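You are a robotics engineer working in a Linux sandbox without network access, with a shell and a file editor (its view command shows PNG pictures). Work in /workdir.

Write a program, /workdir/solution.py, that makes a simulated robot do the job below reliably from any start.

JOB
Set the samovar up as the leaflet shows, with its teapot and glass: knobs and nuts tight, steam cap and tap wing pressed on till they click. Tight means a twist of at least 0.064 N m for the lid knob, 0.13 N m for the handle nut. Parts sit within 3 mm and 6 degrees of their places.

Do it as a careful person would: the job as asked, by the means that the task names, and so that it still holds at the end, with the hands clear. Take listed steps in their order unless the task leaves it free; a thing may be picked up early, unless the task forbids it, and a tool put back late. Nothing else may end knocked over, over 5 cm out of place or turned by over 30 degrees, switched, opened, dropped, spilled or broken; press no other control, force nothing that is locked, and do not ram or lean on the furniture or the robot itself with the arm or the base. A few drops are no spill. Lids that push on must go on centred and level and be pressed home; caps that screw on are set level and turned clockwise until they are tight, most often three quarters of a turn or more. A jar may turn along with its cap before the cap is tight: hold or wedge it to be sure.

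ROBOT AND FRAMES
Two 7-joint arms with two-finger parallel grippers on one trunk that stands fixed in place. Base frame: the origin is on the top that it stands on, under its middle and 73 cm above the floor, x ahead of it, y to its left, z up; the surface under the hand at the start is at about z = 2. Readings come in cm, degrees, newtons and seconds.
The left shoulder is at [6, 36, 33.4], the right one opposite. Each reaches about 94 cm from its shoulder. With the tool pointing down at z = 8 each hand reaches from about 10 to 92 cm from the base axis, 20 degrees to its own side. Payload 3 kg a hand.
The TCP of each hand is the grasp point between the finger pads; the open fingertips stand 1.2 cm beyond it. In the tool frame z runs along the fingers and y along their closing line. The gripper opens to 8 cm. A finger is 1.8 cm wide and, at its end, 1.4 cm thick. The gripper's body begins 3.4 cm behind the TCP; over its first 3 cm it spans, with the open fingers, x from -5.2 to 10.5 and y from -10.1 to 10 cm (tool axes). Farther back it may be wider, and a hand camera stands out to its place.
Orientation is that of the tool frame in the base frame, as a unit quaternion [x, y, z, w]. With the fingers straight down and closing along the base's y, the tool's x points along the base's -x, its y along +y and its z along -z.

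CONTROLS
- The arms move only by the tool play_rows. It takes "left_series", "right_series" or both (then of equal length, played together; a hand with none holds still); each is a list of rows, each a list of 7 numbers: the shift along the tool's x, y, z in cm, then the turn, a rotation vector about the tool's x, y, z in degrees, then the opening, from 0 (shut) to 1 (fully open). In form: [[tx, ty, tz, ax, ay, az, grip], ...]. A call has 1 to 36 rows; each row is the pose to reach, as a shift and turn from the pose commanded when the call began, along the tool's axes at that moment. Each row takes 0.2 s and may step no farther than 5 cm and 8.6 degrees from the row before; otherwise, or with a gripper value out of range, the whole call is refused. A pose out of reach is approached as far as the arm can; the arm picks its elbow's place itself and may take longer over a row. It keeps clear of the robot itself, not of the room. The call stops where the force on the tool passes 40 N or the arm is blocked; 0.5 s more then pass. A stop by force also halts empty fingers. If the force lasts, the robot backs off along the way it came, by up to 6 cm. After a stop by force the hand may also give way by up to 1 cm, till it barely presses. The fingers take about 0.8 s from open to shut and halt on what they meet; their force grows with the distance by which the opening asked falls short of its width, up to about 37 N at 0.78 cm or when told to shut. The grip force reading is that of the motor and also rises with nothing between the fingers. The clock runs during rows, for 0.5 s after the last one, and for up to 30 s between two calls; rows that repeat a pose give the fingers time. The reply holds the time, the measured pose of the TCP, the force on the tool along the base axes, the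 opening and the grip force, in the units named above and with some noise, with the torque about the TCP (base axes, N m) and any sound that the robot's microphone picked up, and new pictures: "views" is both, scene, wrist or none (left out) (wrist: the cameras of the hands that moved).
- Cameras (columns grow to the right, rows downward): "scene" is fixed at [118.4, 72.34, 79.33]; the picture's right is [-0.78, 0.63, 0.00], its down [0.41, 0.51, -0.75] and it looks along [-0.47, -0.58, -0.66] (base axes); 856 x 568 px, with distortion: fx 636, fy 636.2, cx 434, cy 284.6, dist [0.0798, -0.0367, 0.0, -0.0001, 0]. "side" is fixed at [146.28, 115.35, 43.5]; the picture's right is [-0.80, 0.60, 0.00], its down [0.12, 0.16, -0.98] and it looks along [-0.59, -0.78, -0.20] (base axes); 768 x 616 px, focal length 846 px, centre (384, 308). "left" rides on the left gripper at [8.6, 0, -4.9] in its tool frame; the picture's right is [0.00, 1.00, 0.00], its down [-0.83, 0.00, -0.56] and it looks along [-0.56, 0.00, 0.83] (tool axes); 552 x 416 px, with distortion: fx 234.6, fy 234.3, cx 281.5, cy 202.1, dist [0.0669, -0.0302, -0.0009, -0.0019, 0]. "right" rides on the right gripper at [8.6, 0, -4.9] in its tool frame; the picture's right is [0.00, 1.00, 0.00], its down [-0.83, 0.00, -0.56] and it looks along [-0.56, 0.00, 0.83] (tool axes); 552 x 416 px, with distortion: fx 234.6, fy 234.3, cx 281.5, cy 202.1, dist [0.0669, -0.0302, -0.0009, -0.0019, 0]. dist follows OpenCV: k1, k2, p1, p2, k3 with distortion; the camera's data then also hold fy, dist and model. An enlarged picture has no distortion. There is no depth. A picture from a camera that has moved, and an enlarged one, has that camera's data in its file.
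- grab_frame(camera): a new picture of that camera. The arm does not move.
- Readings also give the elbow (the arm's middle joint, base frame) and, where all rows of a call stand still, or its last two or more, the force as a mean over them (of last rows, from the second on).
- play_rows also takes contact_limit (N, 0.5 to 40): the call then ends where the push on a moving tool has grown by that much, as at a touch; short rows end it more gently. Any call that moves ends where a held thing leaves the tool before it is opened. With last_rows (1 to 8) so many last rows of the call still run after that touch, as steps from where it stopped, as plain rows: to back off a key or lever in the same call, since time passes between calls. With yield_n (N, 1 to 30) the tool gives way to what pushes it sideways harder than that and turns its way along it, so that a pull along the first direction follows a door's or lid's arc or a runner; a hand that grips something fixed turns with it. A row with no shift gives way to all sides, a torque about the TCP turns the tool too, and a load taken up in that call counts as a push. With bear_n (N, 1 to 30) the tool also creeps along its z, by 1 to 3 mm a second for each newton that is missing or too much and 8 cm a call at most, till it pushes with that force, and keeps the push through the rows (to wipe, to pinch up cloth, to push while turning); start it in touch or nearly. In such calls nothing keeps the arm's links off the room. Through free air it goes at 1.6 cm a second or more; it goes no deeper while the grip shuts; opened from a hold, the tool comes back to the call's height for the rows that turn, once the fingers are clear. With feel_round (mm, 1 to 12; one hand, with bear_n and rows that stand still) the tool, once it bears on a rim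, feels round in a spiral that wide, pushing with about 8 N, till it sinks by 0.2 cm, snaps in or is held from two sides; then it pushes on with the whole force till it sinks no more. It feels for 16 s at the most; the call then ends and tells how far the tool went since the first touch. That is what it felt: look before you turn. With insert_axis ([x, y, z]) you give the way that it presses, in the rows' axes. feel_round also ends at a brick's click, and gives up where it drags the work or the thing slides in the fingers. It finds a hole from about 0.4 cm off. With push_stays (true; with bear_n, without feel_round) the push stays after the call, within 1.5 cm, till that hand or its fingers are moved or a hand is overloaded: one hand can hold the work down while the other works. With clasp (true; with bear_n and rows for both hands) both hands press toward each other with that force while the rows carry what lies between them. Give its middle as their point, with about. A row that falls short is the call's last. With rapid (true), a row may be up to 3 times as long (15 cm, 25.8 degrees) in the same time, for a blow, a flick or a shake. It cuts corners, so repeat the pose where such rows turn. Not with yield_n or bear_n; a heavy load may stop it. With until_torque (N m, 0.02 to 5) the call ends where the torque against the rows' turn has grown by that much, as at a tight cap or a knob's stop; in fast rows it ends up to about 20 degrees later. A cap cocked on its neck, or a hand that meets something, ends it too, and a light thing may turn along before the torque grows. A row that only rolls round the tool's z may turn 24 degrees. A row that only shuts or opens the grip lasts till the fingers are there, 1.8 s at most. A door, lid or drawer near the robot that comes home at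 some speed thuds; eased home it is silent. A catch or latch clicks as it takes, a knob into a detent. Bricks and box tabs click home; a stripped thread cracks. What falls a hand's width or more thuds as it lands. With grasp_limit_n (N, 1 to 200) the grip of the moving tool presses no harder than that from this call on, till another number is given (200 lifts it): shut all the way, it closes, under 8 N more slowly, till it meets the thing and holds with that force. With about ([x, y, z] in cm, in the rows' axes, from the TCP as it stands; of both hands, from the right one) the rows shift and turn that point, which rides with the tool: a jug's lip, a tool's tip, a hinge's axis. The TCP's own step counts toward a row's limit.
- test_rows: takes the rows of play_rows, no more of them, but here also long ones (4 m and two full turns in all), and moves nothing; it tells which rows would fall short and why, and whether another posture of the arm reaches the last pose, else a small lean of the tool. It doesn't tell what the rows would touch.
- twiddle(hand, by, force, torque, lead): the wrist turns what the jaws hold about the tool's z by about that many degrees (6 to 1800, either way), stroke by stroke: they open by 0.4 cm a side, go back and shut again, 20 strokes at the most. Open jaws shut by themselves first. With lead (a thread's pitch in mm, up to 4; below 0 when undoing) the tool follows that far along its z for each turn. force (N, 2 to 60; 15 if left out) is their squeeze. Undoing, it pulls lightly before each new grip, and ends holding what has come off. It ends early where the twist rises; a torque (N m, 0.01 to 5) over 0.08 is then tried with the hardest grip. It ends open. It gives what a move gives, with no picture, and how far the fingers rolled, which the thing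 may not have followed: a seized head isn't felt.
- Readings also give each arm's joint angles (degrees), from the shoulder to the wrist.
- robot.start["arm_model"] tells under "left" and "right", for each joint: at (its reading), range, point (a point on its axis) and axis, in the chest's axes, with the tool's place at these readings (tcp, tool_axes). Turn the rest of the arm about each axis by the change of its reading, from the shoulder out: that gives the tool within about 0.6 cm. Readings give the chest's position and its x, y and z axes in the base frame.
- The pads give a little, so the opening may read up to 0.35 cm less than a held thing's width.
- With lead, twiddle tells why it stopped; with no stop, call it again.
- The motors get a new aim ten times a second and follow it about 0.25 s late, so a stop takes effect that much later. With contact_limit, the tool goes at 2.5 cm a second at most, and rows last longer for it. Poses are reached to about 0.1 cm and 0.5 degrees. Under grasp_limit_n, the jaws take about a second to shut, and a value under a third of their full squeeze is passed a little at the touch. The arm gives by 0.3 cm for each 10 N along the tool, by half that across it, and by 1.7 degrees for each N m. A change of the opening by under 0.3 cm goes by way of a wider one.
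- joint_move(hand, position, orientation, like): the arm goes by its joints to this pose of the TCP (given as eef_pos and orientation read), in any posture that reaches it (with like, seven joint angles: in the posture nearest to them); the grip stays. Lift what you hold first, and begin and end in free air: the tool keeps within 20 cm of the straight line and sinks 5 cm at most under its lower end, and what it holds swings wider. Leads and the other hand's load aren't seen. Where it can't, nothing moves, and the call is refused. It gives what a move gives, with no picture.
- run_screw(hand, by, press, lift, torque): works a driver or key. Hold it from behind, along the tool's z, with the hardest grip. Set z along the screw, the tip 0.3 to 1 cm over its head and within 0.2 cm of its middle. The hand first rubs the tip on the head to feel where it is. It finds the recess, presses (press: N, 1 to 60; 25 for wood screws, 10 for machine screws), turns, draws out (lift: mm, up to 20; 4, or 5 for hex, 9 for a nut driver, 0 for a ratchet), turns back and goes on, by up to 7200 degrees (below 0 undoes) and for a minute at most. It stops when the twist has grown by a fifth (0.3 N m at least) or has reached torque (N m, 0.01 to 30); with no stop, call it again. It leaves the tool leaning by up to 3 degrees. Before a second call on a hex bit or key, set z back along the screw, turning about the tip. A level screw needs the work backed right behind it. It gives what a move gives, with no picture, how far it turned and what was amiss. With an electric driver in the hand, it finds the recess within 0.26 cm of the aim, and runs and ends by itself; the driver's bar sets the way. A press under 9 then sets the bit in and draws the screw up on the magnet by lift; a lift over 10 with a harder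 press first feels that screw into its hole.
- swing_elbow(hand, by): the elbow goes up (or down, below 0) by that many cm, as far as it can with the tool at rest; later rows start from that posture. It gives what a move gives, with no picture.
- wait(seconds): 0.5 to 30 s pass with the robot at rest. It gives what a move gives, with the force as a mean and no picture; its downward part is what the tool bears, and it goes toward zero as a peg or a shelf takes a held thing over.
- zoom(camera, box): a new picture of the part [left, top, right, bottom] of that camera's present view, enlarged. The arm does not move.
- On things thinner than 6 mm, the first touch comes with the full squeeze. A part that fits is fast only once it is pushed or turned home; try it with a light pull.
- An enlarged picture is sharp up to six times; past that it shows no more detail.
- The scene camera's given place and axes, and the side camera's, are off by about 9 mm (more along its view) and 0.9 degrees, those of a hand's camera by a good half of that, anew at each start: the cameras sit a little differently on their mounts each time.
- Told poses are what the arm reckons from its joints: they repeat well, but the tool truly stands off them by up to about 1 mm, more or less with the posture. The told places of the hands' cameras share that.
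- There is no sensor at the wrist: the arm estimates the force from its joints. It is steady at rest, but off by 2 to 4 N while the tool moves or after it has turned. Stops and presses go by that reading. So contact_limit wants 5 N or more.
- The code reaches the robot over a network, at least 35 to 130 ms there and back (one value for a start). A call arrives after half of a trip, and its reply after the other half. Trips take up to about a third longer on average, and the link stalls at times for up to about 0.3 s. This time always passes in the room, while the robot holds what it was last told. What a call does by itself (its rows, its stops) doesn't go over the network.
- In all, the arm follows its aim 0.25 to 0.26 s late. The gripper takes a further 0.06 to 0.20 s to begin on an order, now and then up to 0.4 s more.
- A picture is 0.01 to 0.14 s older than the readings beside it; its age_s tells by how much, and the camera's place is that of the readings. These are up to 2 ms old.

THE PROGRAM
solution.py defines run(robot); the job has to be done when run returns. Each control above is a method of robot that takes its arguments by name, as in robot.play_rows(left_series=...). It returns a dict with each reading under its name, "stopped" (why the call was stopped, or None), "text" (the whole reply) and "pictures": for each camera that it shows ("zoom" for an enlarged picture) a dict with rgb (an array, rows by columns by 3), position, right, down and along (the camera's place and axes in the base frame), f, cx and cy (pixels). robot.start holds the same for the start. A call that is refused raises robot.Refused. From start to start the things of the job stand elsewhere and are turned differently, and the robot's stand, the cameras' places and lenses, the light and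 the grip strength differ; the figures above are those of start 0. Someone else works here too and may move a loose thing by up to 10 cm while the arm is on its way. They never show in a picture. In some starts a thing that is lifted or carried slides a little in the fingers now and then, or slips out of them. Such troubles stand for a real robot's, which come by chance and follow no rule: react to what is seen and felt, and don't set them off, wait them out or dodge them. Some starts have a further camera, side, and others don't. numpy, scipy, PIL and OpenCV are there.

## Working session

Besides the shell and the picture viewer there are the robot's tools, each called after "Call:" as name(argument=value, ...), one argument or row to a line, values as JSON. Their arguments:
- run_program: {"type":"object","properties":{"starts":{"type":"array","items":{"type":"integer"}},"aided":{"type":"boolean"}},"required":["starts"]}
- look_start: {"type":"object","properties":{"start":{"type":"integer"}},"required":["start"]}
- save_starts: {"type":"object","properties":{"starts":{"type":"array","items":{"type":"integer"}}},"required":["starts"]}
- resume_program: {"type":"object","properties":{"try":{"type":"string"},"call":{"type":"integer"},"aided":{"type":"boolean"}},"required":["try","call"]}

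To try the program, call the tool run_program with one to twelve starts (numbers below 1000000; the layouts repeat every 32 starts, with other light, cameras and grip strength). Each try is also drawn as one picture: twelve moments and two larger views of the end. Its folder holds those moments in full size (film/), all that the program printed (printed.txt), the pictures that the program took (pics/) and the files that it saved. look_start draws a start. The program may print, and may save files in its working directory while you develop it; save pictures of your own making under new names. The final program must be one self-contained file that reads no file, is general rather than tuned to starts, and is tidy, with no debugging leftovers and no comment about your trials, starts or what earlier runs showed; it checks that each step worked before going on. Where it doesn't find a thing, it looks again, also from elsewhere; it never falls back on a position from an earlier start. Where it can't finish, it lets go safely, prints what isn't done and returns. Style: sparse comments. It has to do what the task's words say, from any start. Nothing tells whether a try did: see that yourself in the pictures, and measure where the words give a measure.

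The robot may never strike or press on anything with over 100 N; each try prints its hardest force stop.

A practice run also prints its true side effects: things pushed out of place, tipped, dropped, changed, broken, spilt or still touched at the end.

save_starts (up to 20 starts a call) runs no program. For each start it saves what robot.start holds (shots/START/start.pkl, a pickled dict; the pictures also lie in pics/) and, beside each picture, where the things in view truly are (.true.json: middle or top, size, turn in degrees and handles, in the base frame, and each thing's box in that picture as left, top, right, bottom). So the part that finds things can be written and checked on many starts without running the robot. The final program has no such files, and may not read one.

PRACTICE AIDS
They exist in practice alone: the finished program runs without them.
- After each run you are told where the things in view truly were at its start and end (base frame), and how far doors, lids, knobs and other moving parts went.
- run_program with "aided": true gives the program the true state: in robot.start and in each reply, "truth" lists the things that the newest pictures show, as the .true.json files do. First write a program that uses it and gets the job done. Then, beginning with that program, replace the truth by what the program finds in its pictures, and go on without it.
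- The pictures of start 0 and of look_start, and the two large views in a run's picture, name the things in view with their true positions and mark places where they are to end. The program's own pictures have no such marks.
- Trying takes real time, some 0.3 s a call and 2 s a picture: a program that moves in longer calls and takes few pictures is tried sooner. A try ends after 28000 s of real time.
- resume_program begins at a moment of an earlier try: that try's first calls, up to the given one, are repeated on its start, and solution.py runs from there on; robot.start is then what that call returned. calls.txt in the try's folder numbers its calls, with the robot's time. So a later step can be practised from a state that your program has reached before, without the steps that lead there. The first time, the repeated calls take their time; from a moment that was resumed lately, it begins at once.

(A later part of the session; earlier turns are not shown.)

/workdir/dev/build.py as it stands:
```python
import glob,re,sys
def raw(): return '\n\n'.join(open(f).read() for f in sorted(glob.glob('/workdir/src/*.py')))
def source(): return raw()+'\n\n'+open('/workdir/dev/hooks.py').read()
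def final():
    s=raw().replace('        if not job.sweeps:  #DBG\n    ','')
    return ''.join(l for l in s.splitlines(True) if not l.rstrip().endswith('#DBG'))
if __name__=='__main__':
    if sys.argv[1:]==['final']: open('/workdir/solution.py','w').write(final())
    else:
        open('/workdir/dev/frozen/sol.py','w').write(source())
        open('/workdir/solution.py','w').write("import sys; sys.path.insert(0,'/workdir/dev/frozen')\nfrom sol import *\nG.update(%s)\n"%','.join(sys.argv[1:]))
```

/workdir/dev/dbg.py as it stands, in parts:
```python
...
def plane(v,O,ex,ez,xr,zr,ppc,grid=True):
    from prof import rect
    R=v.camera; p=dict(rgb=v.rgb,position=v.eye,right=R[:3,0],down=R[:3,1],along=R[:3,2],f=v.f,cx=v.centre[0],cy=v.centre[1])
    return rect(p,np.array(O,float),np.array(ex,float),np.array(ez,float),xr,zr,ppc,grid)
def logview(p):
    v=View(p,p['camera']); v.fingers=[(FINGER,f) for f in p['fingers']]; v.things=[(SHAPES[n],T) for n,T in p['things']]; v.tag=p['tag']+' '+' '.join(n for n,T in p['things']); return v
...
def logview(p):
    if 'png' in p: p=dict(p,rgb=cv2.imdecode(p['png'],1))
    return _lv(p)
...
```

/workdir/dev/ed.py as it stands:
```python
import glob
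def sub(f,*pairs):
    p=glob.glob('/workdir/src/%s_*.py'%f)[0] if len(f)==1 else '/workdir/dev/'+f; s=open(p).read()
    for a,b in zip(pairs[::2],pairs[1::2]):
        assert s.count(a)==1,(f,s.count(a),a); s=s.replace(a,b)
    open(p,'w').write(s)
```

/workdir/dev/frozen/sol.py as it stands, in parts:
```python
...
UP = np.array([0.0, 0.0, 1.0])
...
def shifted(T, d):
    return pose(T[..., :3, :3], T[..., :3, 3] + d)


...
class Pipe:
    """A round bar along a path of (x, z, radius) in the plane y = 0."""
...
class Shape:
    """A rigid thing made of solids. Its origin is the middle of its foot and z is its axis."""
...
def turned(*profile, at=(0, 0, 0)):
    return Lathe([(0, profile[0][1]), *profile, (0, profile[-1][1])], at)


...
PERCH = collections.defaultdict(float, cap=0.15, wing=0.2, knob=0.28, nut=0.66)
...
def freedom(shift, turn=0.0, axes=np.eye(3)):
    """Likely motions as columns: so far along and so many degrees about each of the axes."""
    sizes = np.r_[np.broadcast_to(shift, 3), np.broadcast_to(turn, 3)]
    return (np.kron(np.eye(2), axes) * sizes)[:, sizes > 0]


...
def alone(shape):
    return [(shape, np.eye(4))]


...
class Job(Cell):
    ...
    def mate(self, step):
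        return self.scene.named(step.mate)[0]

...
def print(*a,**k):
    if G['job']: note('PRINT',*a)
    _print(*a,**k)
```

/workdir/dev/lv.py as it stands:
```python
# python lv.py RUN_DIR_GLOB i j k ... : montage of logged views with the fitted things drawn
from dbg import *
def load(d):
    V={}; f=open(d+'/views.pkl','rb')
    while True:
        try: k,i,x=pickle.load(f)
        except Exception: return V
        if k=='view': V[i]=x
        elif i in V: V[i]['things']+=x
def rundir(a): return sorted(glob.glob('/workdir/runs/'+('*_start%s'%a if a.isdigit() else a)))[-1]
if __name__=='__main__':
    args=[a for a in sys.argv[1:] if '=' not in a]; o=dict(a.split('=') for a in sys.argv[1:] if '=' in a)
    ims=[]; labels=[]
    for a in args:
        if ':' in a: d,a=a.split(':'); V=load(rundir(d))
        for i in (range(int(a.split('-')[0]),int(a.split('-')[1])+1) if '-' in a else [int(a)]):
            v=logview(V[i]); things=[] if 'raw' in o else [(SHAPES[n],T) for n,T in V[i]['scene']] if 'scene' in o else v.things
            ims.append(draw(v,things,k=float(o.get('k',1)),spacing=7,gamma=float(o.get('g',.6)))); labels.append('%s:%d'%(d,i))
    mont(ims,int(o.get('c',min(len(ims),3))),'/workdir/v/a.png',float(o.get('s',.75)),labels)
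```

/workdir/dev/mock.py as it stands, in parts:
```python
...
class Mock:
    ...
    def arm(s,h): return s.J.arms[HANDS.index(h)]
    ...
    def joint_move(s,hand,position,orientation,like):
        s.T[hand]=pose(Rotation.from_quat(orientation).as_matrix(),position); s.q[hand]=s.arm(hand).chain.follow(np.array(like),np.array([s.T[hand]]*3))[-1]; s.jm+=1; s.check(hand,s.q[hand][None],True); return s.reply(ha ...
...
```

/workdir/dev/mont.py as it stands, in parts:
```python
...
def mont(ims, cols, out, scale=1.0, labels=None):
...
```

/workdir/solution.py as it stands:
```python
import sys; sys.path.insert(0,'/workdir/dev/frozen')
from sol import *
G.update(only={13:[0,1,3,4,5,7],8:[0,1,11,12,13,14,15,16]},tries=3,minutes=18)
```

```bash
cd /workdir; cat > dev/lg <<'EOF'
#!/bin/bash
# lg START [FROM_STEP [TO_STEP]]
d=$(ls -d /workdir/runs/*_start$1 | tail -1)
if [ -n "$2" ]; then sed -n "/STEP $2 /,/STEP ${3:-99} /p" $d/log.txt; else cat $d/log.txt; fi | grep -v '! joint_move.*None None' | sed 's/-0\.00/0/g; s/ 0\.00/ 0/g; s/stopped in row//; s/; the commanded.*//; s/the force on the tool changed by as much as was asked/touch/' | cut -c1-${W:-200}
EOF
chmod +x dev/lg; dev/lg 13 3; dev/lg 8 11
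```

```text
122|150 ==== STEP 3 knob
122|150 PLAN knob seat right cost 2.51 pitch 0 w 1.90 yaw 70 71 cpu 30
126|157 measure knob [-0.01 -0.01 0.01 0 0 0] at [77.34 -33.14 2.81] tilt 0.21 sup [0.66 0.72] v54,55
129|162 took [-0.01 -0.06 -0.07 0.13 -0.19 0.21] sunk 0 gap -0.12 f [0.50 1.40 -0.10]
136|172 mate lid [0 0.01 0.07] -0.20 sup 0.67 v56,57
137|172 hold 0.01 [-0.04 0 -0.09 0.16 -1.19 0] gap 1.78 sup 0.75 v58
140|177 lower [0 -0.02 0.26 0.06 -0.12 0.01] f [-1.20 -0.60 0.10] gap 1.78 True
141|179 lower [0 -0.01 0.26 0.06 -0.12 0.01] f [0.20 -0.20 0.10] gap 1.78 True
158|241   ! twiddle [59.03 -4.52 21.16] None the twist at the wrist rose to the torque asked for 22.0
158|241 tighten -55.00 15.00 1062.00 the twist at the wrist rose to the torque asked for 2 [1.60 0 -0.70]
162|244 measure knob [-0.13 -0.01 0.05 0 0 0] at [59.02 -4.55 19.08] tilt 0.63 sup [0.72 0.76] v59,60
162|244 mate lid [-0.11 -0.05 -0.02] 0.27 sup 0.65 v59,60
162|244 VERIFY knob [0.01 0.07 0]
163|246 ==== STEP 4 knob
163|246 PLAN knob seat right cost 2.74 pitch 0 w 1.90 yaw 90 71 cpu 32
167|252 measure knob [0.02 0.03 0.07 0 0 0] at [73.35 -44.85 2.07] tilt 0.37 sup [0.79 0.70] v61,62
170|257 took [0.06 0 -0.03 -0.24 0.24 0.16] sunk 0 gap -0.14 f [-0.90 0.50 0.10]
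175|266 mate lid [-0.01 -0.01 -0.04] 0.08 sup 0.76 v63,64
176|266 hold 0.04 [0.01 0 0 -0.04 -0.43 0] gap 1.76 sup 0.69 v65
179|271 lower [-0.01 0.02 0.34 0 -0.14 0.22] f [0.10 -0.20 1.20] gap 1.76 True
180|273 lower [-0.02 0.02 0.34 0 -0.14 0.22] f [-0.10 -0.30 0.40] gap 1.76 True
197|336   ! twiddle [58.76 4.58 21.30] None the twist at the wrist rose to the torque asked for 22.0
197|336 tighten -55.00 15.00 1062.00 the twist at the wrist rose to the torque asked for 2 [0.50 -0.40 -1.80]
203|342 measure knob [0.11 0 0.07 0 0 0] at [58.78 4.66 19.03] tilt 0.71 sup [0.73 0.73] v66,67
203|342 mate lid [0.22 0 0.02] 0 sup 0.74 v66,67
203|342 VERIFY knob [0.12 0.05 0]
204|343 ==== STEP 5 grip
204|343 PLAN grip seat right cost 0.94 pitch 0 w 2.34 yaw 70 -58 cpu 36
210|353 measure grip [-0.02 0.01 0.03 0 0 0] at [64.21 -37.30 2.83] tilt 0.07 sup [0.63 0.82] v68,69
213|358 took [0.05 -0.02 -0.01 0.44 0.17 -0.05] sunk 0 gap -0.18 f [-0.20 0.40 -0.60]
220|369 mate body [-0.07 0.03 0.03] 0.02 sup 0.67 v70,71
221|369 hold 0 [-0.02 0 -0.03 0.27 -0.33 0] gap 2.16 sup 0.85 v72
224|379 lower [-0.02 -0.02 0.02 -0.07 0.12 -0.02] f [0.40 -1.50 0.90] gap 2.16 True
229|383 measure grip [-0.02 0.01 0.02 0 0 0] at [59.30 -10.12 13.86] tilt 0.20 sup [0.72 0.66] v73,74
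229|383 mate body [0.02 -0.02 0.03] -0.11 sup 0.72 v73,74
229|383 VERIFY grip [0.03 -0.01 0]
230|385 ==== STEP 7 nut
230|385 PLAN nut seat right cost 2.07 pitch 0 w 1.86 yaw 89 91 cpu 39
236|396 measure nut [0.02 0.04 0.03 0 0 0] at [62.10 -16.86 2.03] tilt 0.79 sup [0.66 0.67] v75,76
239|402 took [-0.01 0 0.03 -0.32 -0.16 -0.41] sunk 0 gap -0.05 f [1.30 0 -0.80]
244|408 mate body [0.01 0.05 -0.06] 0.27 sup 0.44 v77,78
245|408 hold 0.02 [-0.01 0 -0.02 0 -0.91 0] gap 1.79 sup 0.75 v79
248|414 lower [0.00 -0.03 0.62 -0.05 0.02 0.21] f [-0.10 0.20 0.50] gap 1.79 True
249|416 lower [0.00 -0.03 0.62 0.03 -0.06 0.21] f [0.20 -0.30 0.20] gap 1.79 True
268|505   ! twiddle [59.28 -10.11 19.26] None the twist at the wrist rose to the torque asked for 32.0
268|505 tighten -60.00 65.00 2152.00 the twist at the wrist rose to the torque asked for 2 [-0.80 -1.60 -1.50]
274|511 measure nut [-0.06 -0.05 0.06 0 0 0] at [59.31 -10.18 17.86] tilt 0.91 sup [0.70 0.62] v80,81
274|511 mate body [0.01 -0.01 -0.01] 0.11 sup 0.51 v80,81
274|511 VERIFY nut [0.06 0.07 0]
277|519 END cpu 42.19
121|152 ==== STEP 11 crown
121|152 PLAN crown seat left cost 0.88 pitch 6 w 5.80 yaw -20 -19 cpu 28
131|169 measure crown [0.03 0 -0.01 0 0 0] at [49.79 -3.16 1.99] tilt 0.26 sup [0.63 0.61] v54,55
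134|174 took [-0.05 0.05 -0.05 0.19 -0.21 0.20] sunk 0 gap -0.22 f [-0.90 1.20 -0.80]
139|181 mate tube [0.07 -0.08 -0.04] 0 sup 0.75 v56,57
140|181 hold 0.03 [-0.01 0.01 -0.02 0.12 -0.07 0] gap 5.58 sup 0.61 v58
143|187 lower [-0.07 0.03 -0.05 -0.15 -0.14 -0.06] f [-0.10 0.40 0.90] gap 5.58 True
148|192 measure crown [-0.06 0.01 -0.03 0 0 0] at [70.37 -3.22 21.41] tilt 0.45 sup [0.61 0.62] v59,60
148|192 mate tube [0.00 0 0] 0 sup 0 v59,60
148|192 VERIFY crown [0.06 -0.03 0]
149|193 ==== STEP 12 teapot
149|193 PLAN teapot seat left cost 0.59 pitch 0 w 5.20 yaw -55 -39 cpu 29
153|197 measure teapot [-0.08 0.02 0 0 0 0.36] at [58.64 33.37 2.80] tilt 0.21 sup [0.53 0.59] v61,62
156|203 took [0 0.05 -0.09 -0.05 -0.10 0.19] sunk 0 gap -0.12 f [1.20 2.60 -1.10]
161|210 mate crown [-0.01 -0.02 -0.01] 0 sup 0.67 v63,64
162|210 hold 0.01 [-0.02 0.01 -0.04 0.30 -0.28 -0.55] gap 5.08 sup 0.64 v65
165|216 lower [-0.04 -0.03 0.02 0.04 0.28 0.31] f [-0.60 1.20 -1.60] gap 5.08 True
170|220 measure teapot [0.02 -0.01 0 0 0 -0.03] at [70.33 -3.23 24.59] tilt 0.24 sup [0.60 0.60] v66,67
170|220 mate crown [0.03 -0.03 0] 0 sup 0.62 v66,67
170|220 VERIFY teapot [0.06 -0.01 0.29]
171|222 ==== STEP 13 strainer
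171|222 PLAN strainer seat left cost 1.21 pitch 0 w 5.20 yaw -20 -19 cpu 32
175|227 measure strainer [0.08 -0.07 0.03 0 0 0.01] at [66.53 23.30 2.83] tilt 1.23 sup [0.50 0.51] v68,69
178|233 took [0.06 0 -0.02 -0.07 0.25 0.29] sunk 0 gap -0.12 f [-1.00 -0.10 0.80]
183|240 mate teapot [0 0.03 0.04] 0.06 sup 0.59 v70,71
184|240 hold 0.11 [-0.02 0 -0.03 0.04 -0.11 0] gap 5.08 sup 0.59 v72
187|248 lower [-0.06 0.03 0.02 0.33 0.19 0.30] f [0.50 0.30 0.60] gap 5.04 False
192|252 measure strainer [-0.05 -0.05 0.04 0 0 0] at [70.28 -3.24 27.62] tilt 0.37 sup [0.59 0.68] v73,74
192|252 mate teapot [0.04 -0.03 -0.10] -0.30 sup 0.56 v73,74
192|252 VERIFY strainer [0.09 0.13 0]
193|254 ==== STEP 14 potlid
193|254 PLAN potlid seat left cost 0.69 pitch 0 w 1.40 yaw -40 -39 cpu 34
197|259 measure potlid [0.02 -0.05 0.06 0 0 0] at [73.53 29.48 2.86] tilt 0.80 sup [0.81 0.66] v75,76
200|264 took [-0.01 -0.01 -0.09 0.03 -0.25 -0.23] sunk 0 gap -0.14 f [1.20 -0.70 1.80]
205|271 mate strainer [0.01 -0.04 -0.02] 0 sup 0.68 v77,78
206|271 hold 0.13 [-0.02 0 0 0 0.83 0] gap 1.26 sup 0.70 v79
209|277 lower [-0.02 -0.03 -0.04 0.04 -0.04 -0.18] f [0.70 -1.10 3.30] gap 1.26 False
214|282 measure potlid [0.01 -0.04 -0.06 0 0 0] at [70.30 -3.33 31.35] tilt 1.64 sup [0.59 0.59] v80,81
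214|282 mate strainer [-0.02 0.04 0.01] 0 sup 0.64 v80,81
214|282 VERIFY potlid [0.09 -0.07 0]
215|283 ==== STEP 15 holder
215|283 PLAN holder seat left cost 1.14 pitch 0 w 4.24 yaw -38 -49 cpu 35
219|289 measure holder [0.01 0.04 -0.08 0 0 -0.11] at [73.99 49.61 1.92] tilt 0.81 sup [0.50 0.47] v82,83
222|295 took [0 -0.01 0.03 -0.03 0.25 -0.19] sunk 0 gap -0.06 f [0.40 -0.20 -0.20]
227|302 mate body [-0.02 -0.05 -0.05] 0.14 sup 0.63 v84,85
228|302 hold 0.18 [-0.03 0 -0.05 0.20 -0.26 -0.25] gap 4.18 sup 0.59 v86
231|308 lower [0 0 -0.08 -0.07 0.20 0.19] f [0.60 1.90 2.20] gap 4.18 True
236|313 measure holder [0.02 -0.06 -0.13 0 0 1.15] at [64.54 10.80 2.54] tilt 0.34 sup [0.50 0.52] v87,88
236|313 mate body [0.03 0 -0.03] 0.04 sup 0.59 v87,88
236|313 VERIFY holder [0.08 -0.10 1.31]
237|315 ==== STEP 16 glass
237|315 PLAN glass seat left cost 0.56 pitch 0 w 4.40 yaw -70 -69 cpu 38
241|319 measure glass [0.05 -0.05 0 0 0 0] at [56.85 20.88 2.80] tilt 0.41 sup [0.57 0.69] v89,90
244|325 took [0.01 0.02 0.01 -0.25 0.04 0.05] sunk 0 gap -0.12 f [0.00 0.10 -0.70]
251|334 mate holder [-0.02 -0.05 -0.05] -0.66 sup 0.48 v91,92
252|334 hold 0.01 [-0.01 0.01 -0.02 0.13 -0.16 0] gap 4.28 sup 0.72 v93
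255|341 lower [0.03 0.04 0.29 -0.10 0 0.05] f [0.20 1.40 0.10] gap 4.28 True
256|343 lower [0 -0.02 0.29 -0.14 -0.26 0.05] f [0.60 -0.20 0.10] gap 4.28 True
261|350 mate holder [0.01 0.05 -0.01] -0.06 sup 0.49 v94,95
262|350 hold 0 [0 0 0 0.03 0.07 0] gap 4.28 sup 0.73 v96
265|357 lower [0.02 0 0.29 -0.02 -0.11 -0.11] f [0.80 0.30 0.30] gap 4.28 True
266|358 lower [0.02 0.01 0.30 0.24 0.26 -0.11] f [-1.50 1.00 1.00] gap 4.28 True
271|365 mate holder [-0.04 -0.04 0] -0.74 sup 0.49 v97,98
272|365 hold 0.01 [0.00 0 -0.01 0.02 -0.18 0] gap 4.28 sup 0.73 v99
275|372 lower [0.03 0.07 0.33 0.35 0.02 0.21] f [-0.40 0.70 1.60] gap 4.28 True
276|374 lower [0.02 0.06 0.32 0.35 0.02 0.21] f [0.30 0.40 -1.80] gap 4.28 True
277|377 PRINT the glass does not go onto the holder; looking again
281|385 lower [-0.04 -0.05 0.05 0.10 0.16 0] f [0.30 1.30 -0.20] gap 4.28 True
291|405 SCENE  LACKS [] cpu 41.52
291|405 PLAN glass seat left cost 0.84 pitch 0 w 4.40 yaw 40 70 cpu 41
295|410 measure glass [0.04 -0.03 0.02 0 0 0] at [56.00 22.37 2.82] tilt 0.50 sup [0.55 0.68] v104,105
298|415 took [-0.01 0.02 0.03 -0.11 -0.04 0.17] sunk 0 gap -0.19 f [0.30 -2.60 -1.50]
303|421 mate holder [0.03 0.09 0.02] -2.68 sup 0.45 v106,107
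304|421 hold 0.06 [0.01 0 -0.02 0.26 -0.37 0] gap 4.21 sup 0.71 v108
307|429 lower [-0.10 -0.11 0.30 -0.07 0.09 -0.14] f [-0.40 -0.10 0.40] gap 4.21 True
308|430 lower [0 -0.02 0.27 -0.07 0.09 -0.14] f [1.90 0.40 -0.30] gap 4.21 True
313|437 mate holder [0.02 -0.02 -0.03] -1.02 sup 0.45 v109,110
314|437 hold 0.08 [0.01 0 -0.02 0.09 -0.40 0] gap 4.21 sup 0.70 v111
317|444 lower [-0.04 -0.12 0.35 -0.17 0.25 0.02] f [-0.10 -1.00 0.40] gap 4.21 True
318|446 lower [0.01 -0.08 0.33 -0.17 0.25 0.02] f [-0.70 0 0.10] gap 4.18 True
323|452 mate holder [0.00 -0.01 -0.02] -0.13 sup 0.45 v112,113
324|452 hold 0.08 [0.01 0 -0.01 -0.02 -0.23 0] gap 4.18 sup 0.71 v114
327|460 lower [0.00 0 0.37 0.10 0.34 0.02] f [-1.30 -2.00 -0.30] gap 4.18 True
328|461 lower [0.02 0.01 0.37 0.44 -0.13 0.01] f [1.40 0.80 1.00] gap 4.18 True
329|464 PRINT the glass does not go onto the holder; looking again
333|473 lower [0.03 0.01 0.06 0.30 0.05 -0.12] f [-0.90 0.20 -0.60] gap 4.18 True
343|491 SCENE  LACKS [] cpu 44.44
343|491 PLAN glass seat left cost 0.93 pitch 0 w 4.40 yaw -39 -209 cpu 45
349|499 measure glass [0.01 -0.03 0.03 0 0 0] at [57.03 23.39 2.83] tilt 0.40 sup [0.56 0.69] v119,120
352|505 took [-0.04 0.03 -0.05 -0.15 -0.07 -0.32] sunk 0 gap -0.12 f [-0.90 -0.30 0.30]
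360|518 mate holder [-0.04 0.01 0.05] 2.14 sup 0.42 v121,122
361|518 hold 0.05 [0.00 0 -0.01 0.15 -0.18 0] gap 4.28 sup 0.70 v123
364|525 lower [-0.07 0.09 0.28 0.36 0.22 -0.12] f [0.00 0.50 -0.20] gap 4.28 True
365|527 lower [-0.04 0.08 0.28 -0.05 0.21 0.35] f [-1.40 -0.80 0.10] gap 4.28 True
370|534 mate holder [-0.03 0.03 -0.02] 0.39 sup 0.43 v124,125
371|534 hold 0.07 [0.02 0 -0.02 0.02 -0.53 0] gap 4.28 sup 0.72 v126
374|541 lower [-0.02 0.03 0.35 0.06 -0.23 0.24] f [1.30 0.10 2.60] gap 4.28 True
375|543 lower [-0.09 0.08 0.34 0.14 0.25 -0.12] f [-1.60 -0.10 -0.60] gap 4.28 True
380|549 mate holder [0.07 0.05 0] 1.18 sup 0.43 v127,128
381|549 hold 0.09 [0.02 0 -0.02 0.01 -0.49 0] gap 4.28 sup 0.71 v129
384|557 lower [-0.03 0.04 0.33 0.18 0.17 -0.12] f [0.60 -0.70 -0.30] gap 4.28 True
385|558 lower [0.01 0.01 0.34 -0.25 -0.41 -0.12] f [-0.20 -0.70 0.80] gap 4.28 True
386|562 PRINT the glass does not go onto the holder; looking again
386|562 PRINT Stopped: debug limit. Not done: glass.
393|577 lower [-0.06 -0.01 0.07 0.01 0.01 -0.23] f [-0.90 0.80 0.10] gap 4.28 True
399|587 END cpu 47.09
```

```bash
cd /workdir/dev; python lv.py 8:82 83 87 88 91 92 raw=1 s=.8; cp ../v/a.png ../v/b.png; python lv.py 8:82 83 87 88 91 92 s=.8
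```

```text
(no output)
```

View /workdir/v/b.png

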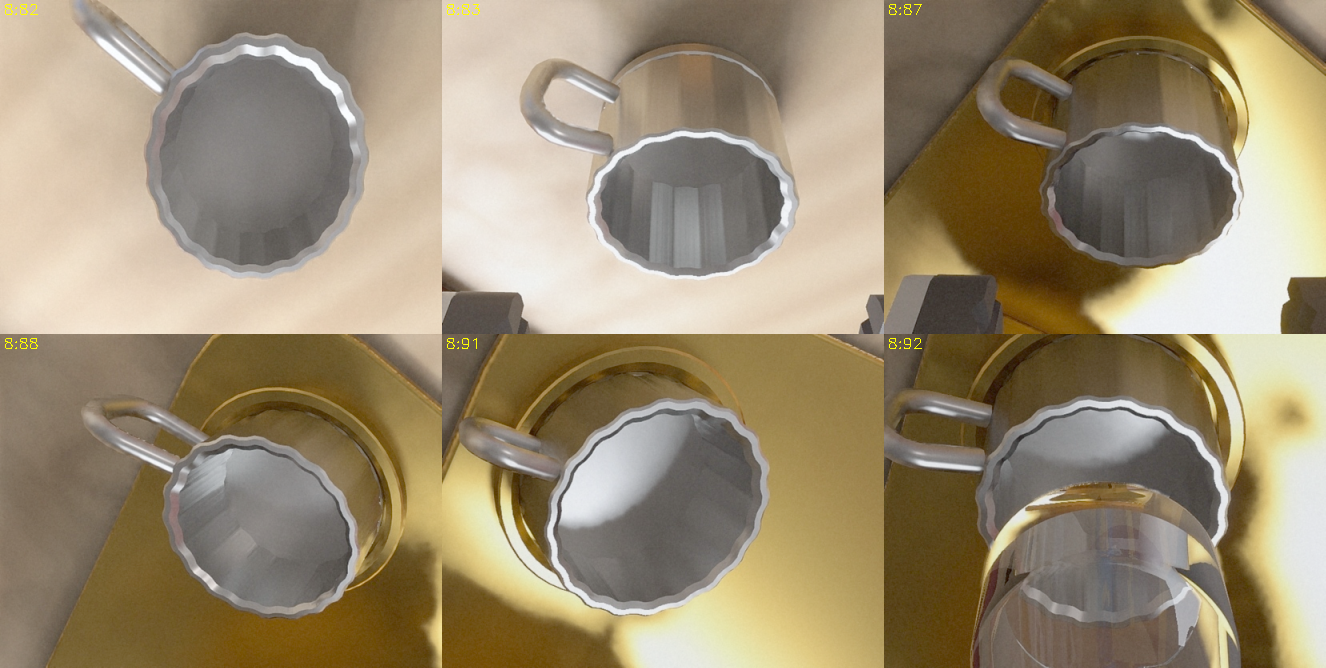

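View /workdir/v/a.png

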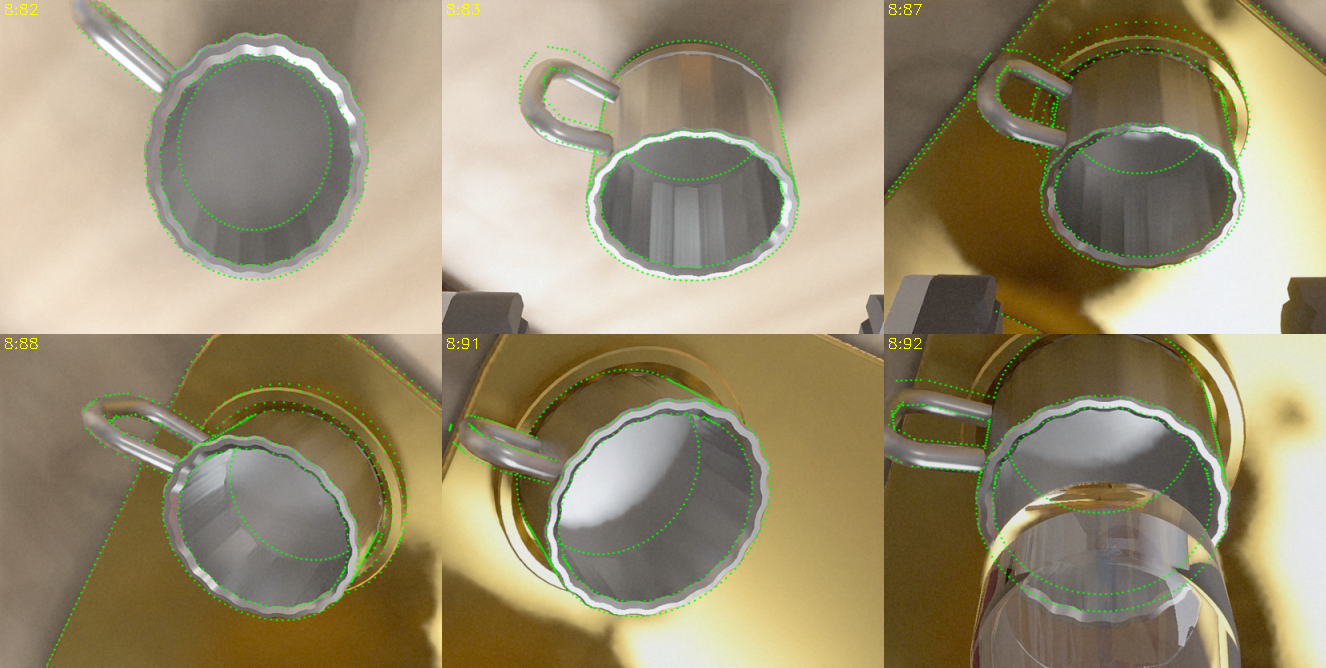

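```bash
cd /workdir/dev; cat tune.py; cat > t2.py <<'EOF'
from lv import *
V=load(rundir('8')); ims=[]
for i in (83,87,92,82):
    v=logview(V[i]); T=[T for n,T in V[i]['things'] if n=='holder'][0].copy(); T[2,3]=2 if i<85 else 2.6
    ims.append(plane(v,T[:3,3],T[:3,0],T[:3,2],(-2.6,4.8),(-.5,4),80))
mont(ims[:3],3,'/workdir/v/a.png',.8)
def mk(p):
    R,H,r,fl,ch,x1,z1,x2,z2,x3,z3,x4,z4,x5,z5,z0,z6,pr=p
    return Shape(turned((R,0),(R,H),(r,H-ch),(r,fl)),Pipe([(2.1,z0,pr),(x1,z1,pr),(x2,z2,pr),(x3,z3,pr),(x4,z4,pr),(x5,z5,pr),(2.1,z6,pr)]))
sets=[]
for ids,z in (((82,83),2),((87,88,91,94,106),2.6)):
    T=[T for n,T in V[ids[0]]['things'] if n=='holder'][0].copy(); T[2,3]=z
    sets.append([T,[logview(V[i]) for i in ids],[(SHAPES[n],T) for n,T in V[ids[0]]['scene'] if n=='body']])
def ev(p,keep=False):
    S=mk(p); tot=0
    for s in sets:
        T,sup=fit(alone(S),s[0],s[1],freedom([.03,.03,0.01],[0,0,.5]),.12,s[2],1); tot+=sup
        if keep: s[0]=T
    return tot/2
p=np.array([2.1,3.2,1.85,.5,.15,3.3,3.25,3.85,3,4.03,2.3,3.85,1.6,3.3,1.2,2.75,.85,.22]); b=ev(p,True); b=ev(p,True)
for st in (.12,.06,.03):
    for k in range(len(p)):
        for sg in (1,-1):
            while True:
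                q=p.copy(); q[k]+=sg*st*(.3 if k in(0,2,17) else 1); e=ev(q)
                if e>b+.001: p,b=q,e
                else: break
    b=ev(p,True); print(b,p.round(2))
EOF
time python t2.py
```

```text
from dbg import *
def tune(make,x,groups,iters=(.25,.15,.1,.08,.08),sig=.1):
    """groups: dict(T, free, obs=[(view, [places], others)])"""
    x=np.array(x,float); x0=x.copy()
    for reach in iters:
        S=make(x); Ss=[make(x+.01*e) for e in np.eye(len(x))]; off=len(x)+np.r_[0,np.cumsum([g['free'].shape[1] for g in groups])]; ms=[]
        for n,g in enumerate(groups):
            for v,places,others in g['obs']:
                for pl in places:
                    T=g['T']@pl; P,D=sight(v,S,T,[(S,g['T']@q) for q in places if q is not pl]+list(others),4)
                    if len(P)<10: continue
                    m=Match(v,P,D,g['T'][:3,3],reach); Pl=apply(inv(T),P); Dl=D@T[:3,:3]; eye=apply(inv(T),v.eye); J=np.zeros((len(P),off[-1]))
                    for k,s in enumerate(Ss):
                        Q,E=map(np.vstack,zip(*[e for q in s.solids for e in q.edges(eye,.03)]))
                        i=cKDTree(np.c_[Q,E]).query(np.c_[Pl,Dl])[1]; d=Q[i]-Pl; d-=dot(d,Dl)[:,None]*Dl; d[norm(d)>.03]=0
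                        J[:,k]=dot(m.J[:,:3],d@T[:3,:3].T)/.01
                    J[:,off[n]:off[n+1]]=m.J@g['free']; m.J=J; ms.append(m)
        y=np.zeros(off[-1]); pr=np.r_[np.ones(len(x))/sig**2,np.ones(off[-1]-len(x))]; y0=np.r_[x-x0,y[len(x):]]
        for w in np.geomspace(reach/2.5,.015,14):
            A,b=map(sum,zip(*[m.equations(y,w) for m in ms])); y=np.linalg.solve(A/10+np.diag(pr),b/10-pr*y0)
        x+=y[:len(x)]
        for n,g in enumerate(groups):
            mo=g['free']@y[off[n]:off[n+1]]; g['T']=pose(delta(mo)[:3,:3]@g['T'][:3,:3],g['T'][:3,3]+mo[:3])
        print(reach,np.concatenate([m.support(y) for m in ms]).mean().round(3),x.round(3).tolist())
    return x
0.5319402536618021 [2.1  3.2  1.85 0.5  0.15 3.42 3.25 3.85 3.   3.91 2.3  3.73 1.6  3.3  1.32 2.75 0.97 0.22]
0.5416653854738069 [2.1  3.2  1.85 0.56 0.15 3.42 3.31 3.85 3.   3.97 2.3  3.73 1.6  3.3  1.32 2.75 1.03 0.2 ]
0.5461413801642578 [2.1  3.2  1.85 0.53 0.12 3.42 3.31 3.85 3.   3.97 2.3  3.73 1.6  3.3  1.32 2.75 1.03 0.2 ]
real	0m18.260s
user	0m18.102s
sys	0m0.123s
```

View /workdir/v/a.png

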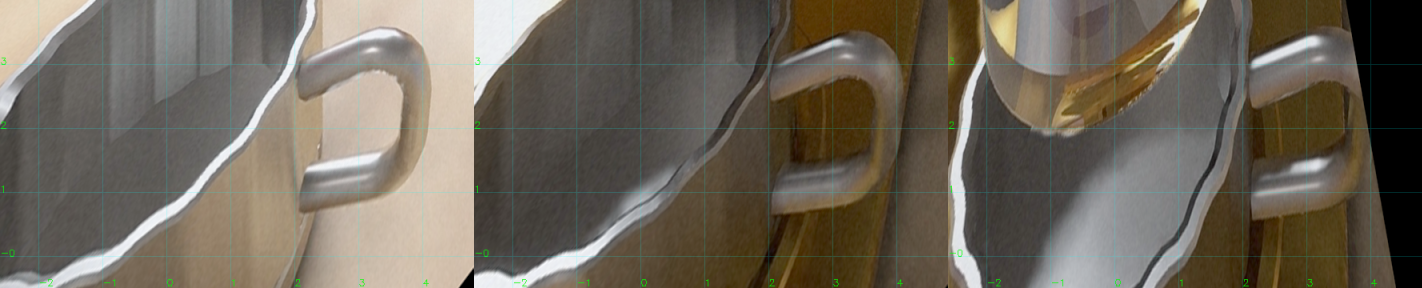

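```bash
cd /workdir/dev; cat > /tmp/e3.py <<'EOF'
from ed import sub
sub('c','turned((2.12, 0), (2.12, 3.3), (1.85, 3.15), (1.85, 0.35))','turned((2.1, 0), (2.1, 3.2), (1.85, 3.08), (1.85, 0.52))',
'Pipe([(2.1, 2.75, 0.22), (3.3, 3.25, 0.22), (3.85, 3, 0.22), (4.03, 2.2, 0.22), (3.9, 1.4, 0.22), (3.4, 1, 0.22), (2.1, 0.85, 0.22)])',
'Pipe([(2.1, 2.75, 0.2), (3.4, 3.3, 0.2), (3.85, 3, 0.2), (3.95, 2.3, 0.2), (3.73, 1.6, 0.2), (3.3, 1.3, 0.2), (2.1, 1.02, 0.2)])',
'(0, 0, 0.35), 2.95, (2.0, 2.95)','(0, 0, 0.52), 2.7, (2.0, 2.7)','(0, 0, 2.95), 4.05, (2.4, 4.05)','(0, 0, 3.0), 4.0, (2.4, 4.0)','(0, 0, 3.8), 0.6, (2.3, 0.6)','(0, 0, 3.75), 0.65, (2.3, 0.65)','strainer=0.55','strainer=0.5',
'(0, 0, 9.92), 4.3','(0, 0, 9.95), 4.3')
sub('h','(4.24, 2.45, (0.3, 0.7)), (4.24, 1, (0.3,))','(4.2, 2.4, (0.3, 0.7)), (4.2, 1, (0.3,))')
sub('k','''        if support > 0.25:
            mate.T = T
''','''        if support > 0.25:
            mate.T = shifted(T, UP * (mate.T[2, 3] - T[2, 3]))
''','thing, slack = arm.load, PERCH[step.name] + 0.22','thing, slack = arm.load, max(PERCH[step.name] + 0.22, min(step.entry / 2, 0.5))',
'''        return beside < 0.25 and abs(above) < 0.25 and turned < 4.5
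''','''        if beside > 0.27 or abs(above) > 0.27 or turned > 4.5:
            return False
        thing.T = shifted(thing.T, -above * UP)
        return True
''')
EOF
PYTHONPATH=. python /tmp/e3.py; python mock.py 13; python build.py tries=5 minutes=50 'lazy={14:"knob nut",25:"knob nut",30:"knob nut"}'; (sleep 240; top -b -n 2 -d 5 | tail -n +8 | awk '$9>3' > /tmp/top.txt; free -m >> /tmp/top.txt) > /dev/null 2>&1 &
```

```text
13 57s sim 697 calls 399 jm 46: cap r6 p-24; holder(0>0) l9 p-15; holder l6 p-18 8s 
```

Call:
run_program(
  starts=[12,14,25,30],
)

```text
start 12: the program ran to its end; ended at 1254 s after 684 calls; force stops 0; side effects: none; picture: runs/026_start12/film.png
truly, at the start (base frame, cm): samovar body middle [58.5, 2.7, 10.4], turned -87.0 degrees; fire tube middle [80.9, -7.3, 9.5], turned 92.0 degrees; samovar lid middle [57.0, -27.6, 4.2], turned 87.0 degrees; handle grip middle [77.5, -39.7, 4.0], turned 119.0 degrees; handle grip middle [71.1, -41.3, 4.0], turned 21.0 degrees; samovar crown middle [63.7, 42.0, 4.7], turned 96.0 degrees; tap spindle middle [53.8, 43.0, 4.9], turned 174.0 degrees; small teapot middle [83.8, 24.3, 6.3], turned 79.0 degrees; tea strainer middle [84.6, 48.8, 4.2], turned 158.0 degrees; small teapot lid middle [82.6, 38.5, 4.4], turned 120.0 degrees; glass holder middle [78.9, 1.3, 3.8], turned -106.0 degrees; waisted tea glass middle [72.1, 18.8, 5.6], turned -82.0 degrees; lid knob middle [83.9, -31.5, 4.0], turned -20.0 degrees; handle nut middle [65.9, -33.9, 3.7], turned 3.0 degrees; lid knob middle [77.6, 12.9, 3.2], turned 37.0 degrees; handle nut middle [79.0, -31.8, 3.7], turned 107.0 degrees
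truly, at the end (base frame, cm): samovar body middle [58.5, 2.7, 10.4], turned -87.0 degrees; fire tube middle [63.5, 3.0, 15.3], turned 95.0 degrees; samovar lid middle [63.4, 3.0, 19.2], turned -84.0 degrees; handle grip middle [63.0, 13.1, 15.8], turned -178.0 degrees; handle grip middle [64.0, -7.1, 15.8], turned -120.0 degrees; samovar crown middle [63.6, 3.0, 23.3], turned 99.0 degrees; tap spindle middle [53.5, 2.5, 11.8], turned 17.0 degrees; small teapot middle [63.6, 2.9, 28.1], turned -86.0 degrees; tea strainer middle [63.6, 2.9, 29.8], turned 109.0 degrees; small teapot lid middle [63.6, 2.8, 32.9], turned 123.0 degrees; glass holder middle [49.8, -4.5, 4.4], turned -88.0 degrees; waisted tea glass middle [49.8, -3.5, 6.7], turned 101.0 degrees; lid knob middle [62.9, 7.6, 20.2], turned -73.0 degrees; handle nut middle [63.0, 13.2, 18.7], turned 37.0 degrees; lid knob middle [63.9, -1.6, 20.2], turned 15.0 degrees; handle nut middle [64.0, -7.2, 18.7], turned 97.0 degrees
the strainer is not where it was; looking again

start 14: the program ran to its end; ended at 828 s after 592 calls; force stops 0; side effects: none; picture: runs/026_start14/film.png
truly, at the start (base frame, cm): samovar body middle [66.7, 0.7, 10.4], turned 88.0 degrees; fire tube middle [78.4, -20.6, 10.3], turned 15.0 degrees; samovar lid middle [58.5, -20.9, 4.2], turned 89.0 degrees; handle grip middle [57.1, -30.8, 4.8], turned -39.0 degrees; handle grip middle [66.9, -23.2, 4.8], turned 8.0 degrees; samovar crown middle [48.2, 23.8, 3.9], turned 165.0 degrees; tap spindle middle [68.5, 54.9, 4.1], turned 153.0 degrees; small teapot middle [54.1, 36.9, 6.3], turned 15.0 degrees; tea strainer middle [85.0, 31.6, 5.0], turned -25.0 degrees; small teapot lid middle [62.4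, 19.0, 3.6], turned 77.0 degrees; glass holder middle [74.2, 33.0, 4.6], turned 115.0 degrees; waisted tea glass middle [80.6, 24.4, 6.4], turned 5.0 degrees; lid knob middle [50.1, -6.5, 3.2], turned -11.0 degrees; handle nut middle [71.7, -23.4, 3.7], turned -9.0 degrees; lid knob middle [50.3, 12.4, 3.2], turned 101.0 degrees; handle nut middle [84.7, -7.0, 2.9], turned 62.0 degrees
truly, at the end (base frame, cm): samovar body middle [66.7, 0.7, 10.4], turned 88.0 degrees; fire tube middle [61.7, 0.8, 15.3], turned 12.0 degrees; samovar lid middle [61.7, 0.8, 19.2], turned 88.0 degrees; handle grip middle [62.1, 11.1, 15.8], turned 86.0 degrees; handle grip middle [61.2, -9.3, 15.8], turned -14.0 degrees; samovar crown middle [61.8, 0.8, 23.3], turned 163.0 degrees; tap spindle middle [71.7, 0.5, 11.8], turned 141.0 degrees; small teapot middle [61.7, 0.7, 28.1], turned 88.0 degrees; tea strainer middle [61.8, 0.8, 29.8], turned -28.0 degrees; small teapot lid middle [61.7, 0.9, 32.9], turned 74.0 degrees; glass holder middle [75.9, 7.1, 4.4], turned 87.0 degrees; waisted tea glass middle [75.9, 6.2, 6.7], turned -97.0 degrees; lid knob middle [61.9, 5.4, 20.4], turned 12.0 degrees; handle nut middle [61.3, -9.3, 19.3], turned -26.0 degrees; lid knob middle [61.6, -3.8, 20.4], turned 3.0 degrees; handle nut middle [62.1, 11.1, 19.3], turned 26.0 degrees
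the crown slipped out of the fingers; looking again

start 25: the program ran to its end; ended at 676 s after 461 calls; force stops 0; side effects: none; picture: runs/026_start25/film.png
truly, at the start (base frame, cm): samovar body middle [63.2, 9.2, 10.4], turned -91.0 degrees; fire tube middle [69.2, -39.8, 9.5], turned 66.0 degrees; samovar lid middle [67.6, -18.2, 4.2], turned 163.0 degrees; handle grip middle [87.9, -25.0, 4.0], turned 132.0 degrees; handle grip middle [85.0, -18.9, 4.8], turned -20.0 degrees; samovar crown middle [47.9, 28.7, 3.9], turned -163.0 degrees; tap spindle middle [71.7, 33.4, 4.9], turned -16.0 degrees; small teapot middle [61.1, 39.3, 6.3], turned 180.0 degrees; tea strainer middle [82.2, 17.7, 4.2], turned -47.0 degrees; small teapot lid middle [83.6, 49.7, 3.6], turned 99.0 degrees; glass holder middle [83.8, 32.8, 4.6], turned -126.0 degrees; waisted tea glass middle [60.1, 28.7, 6.4], turned 126.0 degrees; lid knob middle [79.4, 2.6, 3.2], turned -121.0 degrees; handle nut middle [82.3, -26.4, 3.7], turned 32.0 degrees; lid knob middle [80.5, -5.7, 3.2], turned -101.0 degrees; handle nut middle [55.0, -7.4, 2.9], turned -137.0 degrees
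truly, at the end (base frame, cm): samovar body middle [63.2, 9.2, 10.4], turned -91.0 degrees; fire tube middle [68.2, 9.2, 15.3], turned 65.0 degrees; samovar lid middle [68.2, 9.1, 19.2], turned -79.0 degrees; handle grip middle [87.9, -25.0, 4.0], turned 132.0 degrees; handle grip middle [85.0, -18.9, 4.8], turned -20.0 degrees; samovar crown middle [47.9, 28.7, 3.9], turned -163.0 degrees; tap spindle middle [71.7, 33.4, 4.9], turned -16.0 degrees; small teapot middle [61.1, 39.3, 6.3], turned 180.0 degrees; tea strainer middle [82.2, 17.7, 4.2], turned -47.0 degrees; small teapot lid middle [83.6, 49.7, 3.6], turned 99.0 degrees; glass holder middle [83.8, 32.8, 4.6], turned -126.0 degrees; waisted tea glass middle [60.1, 28.7, 6.4], turned 126.0 degrees; lid knob middle [67.9, 4.2, 20.2], turned 168.0 degrees; handle nut middle [82.3, -26.4, 3.7], turned 32.0 degrees; lid knob middle [67.3, 13.6, 20.4], turned -83.0 degrees; handle nut middle [55.0, -7.4, 2.9], turned -137.0 degrees
the tube is not where it was; looking again
the knob is not where it was; looking again
Stopped: debug limit. Not done: knob, grip, grip, nut, nut, spindle, wing, crown, teapot, strainer, potlid, holder, glass.

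start 30: the program ran to its end; ended at 870 s after 602 calls; force stops 0; side effects: none; picture: runs/026_start30/film.png
truly, at the start (base frame, cm): samovar body middle [57.5, 8.2, 10.4], turned 3.0 degrees; fire tube middle [81.1, -33.3, 10.3], turned 125.0 degrees; samovar lid middle [56.8, -28.4, 4.2], turned -17.0 degrees; handle grip middle [50.1, -16.8, 4.0], turned 149.0 degrees; handle grip middle [63.9, -11.3, 4.0], turned 1.0 degrees; samovar crown middle [74.5, 9.9, 3.9], turned -80.0 degrees; tap spindle middle [83.5, 19.8, 4.1], turned 73.0 degrees; small teapot middle [61.1, 39.3, 6.3], turned 180.0 degrees; tea strainer middle [46.2, 32.3, 4.2], turned 66.0 degrees; small teapot lid middle [77.2, 21.1, 3.6], turned -100.0 degrees; glass holder middle [83.6, 50.8, 3.8], turned -109.0 degrees; waisted tea glass middle [83.9, 36.6, 6.4], turned -50.0 degrees; lid knob middle [74.3, -29.3, 4.0], turned 33.0 degrees; handle nut middle [73.0, -6.0, 2.9], turned -10.0 degrees; lid knob middle [83.9, -6.3, 3.2], turned 95.0 degrees; handle nut middle [77.4, -9.0, 2.9], turned -3.0 degrees
truly, at the end (base frame, cm): samovar body middle [57.5, 8.2, 10.4], turned 3.0 degrees; fire tube middle [57.1, 13.1, 15.3], turned 128.0 degrees; samovar lid middle [57.1, 13.1, 19.2], turned 2.0 degrees; handle grip middle [67.4, 13.7, 15.8], turned 141.0 degrees; handle grip middle [47.1, 12.6, 15.8], turned 65.0 degrees; samovar crown middle [74.5, 9.9, 3.9], turned -80.0 degrees; tap spindle middle [63.0, -16.7, 3.8], turned -72.0 degrees; small teapot middle [61.1, 39.3, 6.3], turned 180.0 degrees; tea strainer middle [46.2, 32.3, 4.2], turned 66.0 degrees; small teapot lid middle [77.2, 21.1, 3.6], turned -100.0 degrees; glass holder middle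 [83.6, 50.8, 3.8], turned -109.0 degrees; waisted tea glass middle [83.9, 36.6, 6.4], turned -50.0 degrees; lid knob middle [52.5, 13.0, 20.4], turned -10.0 degrees; handle nut middle [47.0, 12.7, 19.3], turned -67.0 degrees; lid knob middle [61.7, 13.3, 20.4], turned 63.0 degrees; handle nut middle [67.4, 13.7, 19.3], turned -15.0 degrees
the nut is not on the body; looking again
the spindle is not where it was; looking again
the left arm was held up; looking again
Stopped: debug limit. Not done: wing, crown, teapot, strainer, potlid, holder, glass.
```

```bash
cd /workdir; cat /tmp/top.txt; for s in 12 14 25 30; do echo "--- $s"; dev/lg $s | grep -E "PRINT|VERIFY|LACKS \[.+\]|stage|fault|short|replan|lift stop|END" | sed 's/VERIFY //' | cut -c1-110 | tr '\n' ';'; echo; done
```

```text
 4954 agent     20   0  482152 181164  57876 R  93.7   4.4   0:33.35 python3.13
 4930 agent     20   0  529332 229252  57916 S  19.7   5.6   0:31.46 python3.13
 4942 agent     20   0  485436 185216  57736 S   9.9   4.5   0:32.61 python3.13
top - 03:08:00 up  4:58,  0 users,  load average: 0.82, 0.66, 0.34
Tasks: 98 total, 1 running, 97 sleep, 0 d-sleep, 0 stopped, 0 zombie
%Cpu(s): 25.0 us,  0.7 sy,  0.0 ni, 73.6 id,  0.0 wa,  0.0 hi,  0.1 si,  0.6 st 
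MiB Mem :   3984.7 total,   2732.9 free,    982.5 used,    497.2 buff/cache     
MiB Swap:      0.0 total,      0.0 free,      0.0 used.   3002.3 avail Mem 
 4930 agent     20   0  530356 229384  57916 S  25.8   5.6   0:32.75 python3.13
 4954 agent     20   0  482152 181308  57876 S  21.8   4.4   0:34.44 python3.13
               total        used        free      shared  buff/cache   available
Mem:            3984         980        2735          13         497        3004
Swap:              0           0           0
--- 12
96|113 tube [0.03 0.03 0];121|152 lid [0.11 0 0.34];153|194 cap [0.02 0.19 0];194|289 knob [0.09 0.12 0];195|291 PLAN knob stage [61.00 26.43 2.80] t0 left cost 7.07 pitch 7 w 1.90 yaw 10 0 cpu 45;258|422 knob [0.22 0.06 0];288|472 grip [0.04 0.05 0];316|515 grip [0.03 0.07 0];364|662 nut [0.03 0.06 0];417|841 nut [0.01 0.01 0];450|894 spindle [0.04 -0.06 0];474|929 wing [0.00 0 1.05];498|961 crown [0.10 0.01 0];525|997 teapot [0.11 0.03 0.45];532|1007 PRINT the strainer is not where it was; looking again;572|1070 strainer [0.06 0.05 0];598|1103 potlid [0.07 0.04 0];599|1105 PLAN holder stage [60.00 -23.57 2.80] t0 right cost 9.24 pitch 52 w 4.20 yaw -85 0 cpu 90;651|1195 holder [0.03 0.02 0.24];680|1246 glass [0.07 0.02 0];684|1254 END cpu 102.41;
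--- 14
102|119 tube [0.04 0.09 0];125|151 lid [0.03 0.10 0.66];150|185 cap [0.04 0.18 0];185|235 knob [0.02 0.05 0];220|284 knob [0.04 0.12 0];244|320 grip [0.06 0.12 0];271|360 grip [0.05 0.08 0];294|388 nut [0.07 -0.64 0];312|416 nut [0.08 -0.06 0];313|417 PLAN nut stage [61.00 -23.41 2.80] t0 right cost 6.37 pitch -22 w 1.86 yaw 60 0 cpu 55;364|491 nut [0.05 -0.05 0];391|537 spindle [0.06 -0.03 0];416|571 wing [0.20 -0.02 0.24];426|587 PRINT the crown slipped out of the fingers; looking again;459|639 crown [0.04 -0.01 0];485|672 teapot [0.07 -0.03 0.37];509|708 strainer [0.09 0.04 0];533|740 potlid [0.04 0.02 0];561|777 holder [0.16 0.04 0.05];589|821 glass [0.06 0.04 0];592|827 END cpu 90.49;
--- 25
97|112 tube [0.11 0.04 0];112|134 PRINT the tube is not where it was; looking again;214|260 lid [0.01 0.02 0.89];215|261 route fault 3.40;228|280 route fault 1.57;246|302 cap [0.03 0.06 0];247|303 PLAN knob stage [67.00 -14.61 2.80] t0 right cost 7.33 pitch -22 w 1.90 yaw 80 90 cpu 58;294|375 knob [0.16 0.07 0];295|376 PLAN knob stage [57.00 -17.61 2.80] t0 right cost 10.24 pitch 45 w 1.90 yaw -90 0 cpu 65;302|391 PRINT the knob is not where it was; looking again;328|437 PLAN knob stage [57.00 -17.61 2.80] t0 right cost 8.49 pitch 37 w 1.90 yaw 209 0 cpu 70;386|542 knob [0.68 -0.19 0];428|621 knob [0.34 -0.41 0];457|668 knob [0.44 -0.24 0];457|668 PRINT Stopped: debug limit. Not done: knob, grip, grip, nut, nut, spindle, wing, crown, teapot, strain;461|676 END cpu 80.13;
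--- 30
96|123 tube [0.08 0.08 0];123|162 lid [0.05 0.09 0.21];124|164 PLAN cap stage [65.00 -21.68 2.80] t0 right cost 9.86 pitch 37 w 1.70 yaw 220 0 cpu 43;169|236 cap [0.02 0.14 0];194|270 knob [0.04 0.10 0];195|272 PLAN knob stage [62.00 -21.68 2.80] t0 right cost 6.17 pitch -22 w 1.90 yaw 19 0 cpu 51;236|329 knob [0.05 0.11 0];267|377 grip [0.04 0.13 0];296|425 grip [0.07 -0.02 0];327|471 nut [0.20 -0.21 0];327|471 PRINT the nut is not on the body; looking again;369|536 nut [0.12 -0.04 2.70];394|569 nut [0.03 0.06 0];426|621 spindle [0.06 -0.01 0];454|663 wing [0.30 0 0.43];475|691 wing [0.37 0.16 0.52];493|718 PRINT the spindle is not where it was; looking again;497|726 short [0.01 -0.21 -1.04 0.94 -0.45 -0.08] [38.20 34.50 4.50 107.50 12.90 51.50 33.20];498|727 short [-0.01 0.27 0.93 -0.36 0.36 0.06] [38.40 36.40 4.40 107.40 12.40 51.30 33.20];499|728 PRINT the left arm was held up; looking again;580|819 PLAN wing stage [62.00 -16.67 3.75] t90 left cost 32.90 pitch -75 w 1.90 yaw 11 -180 cpu 102;598|860 PRINT Stopped: debug limit. Not done: wing, crown, teapot, strainer, potlid, holder, glass.;602|869 END cpu 102.85;
```

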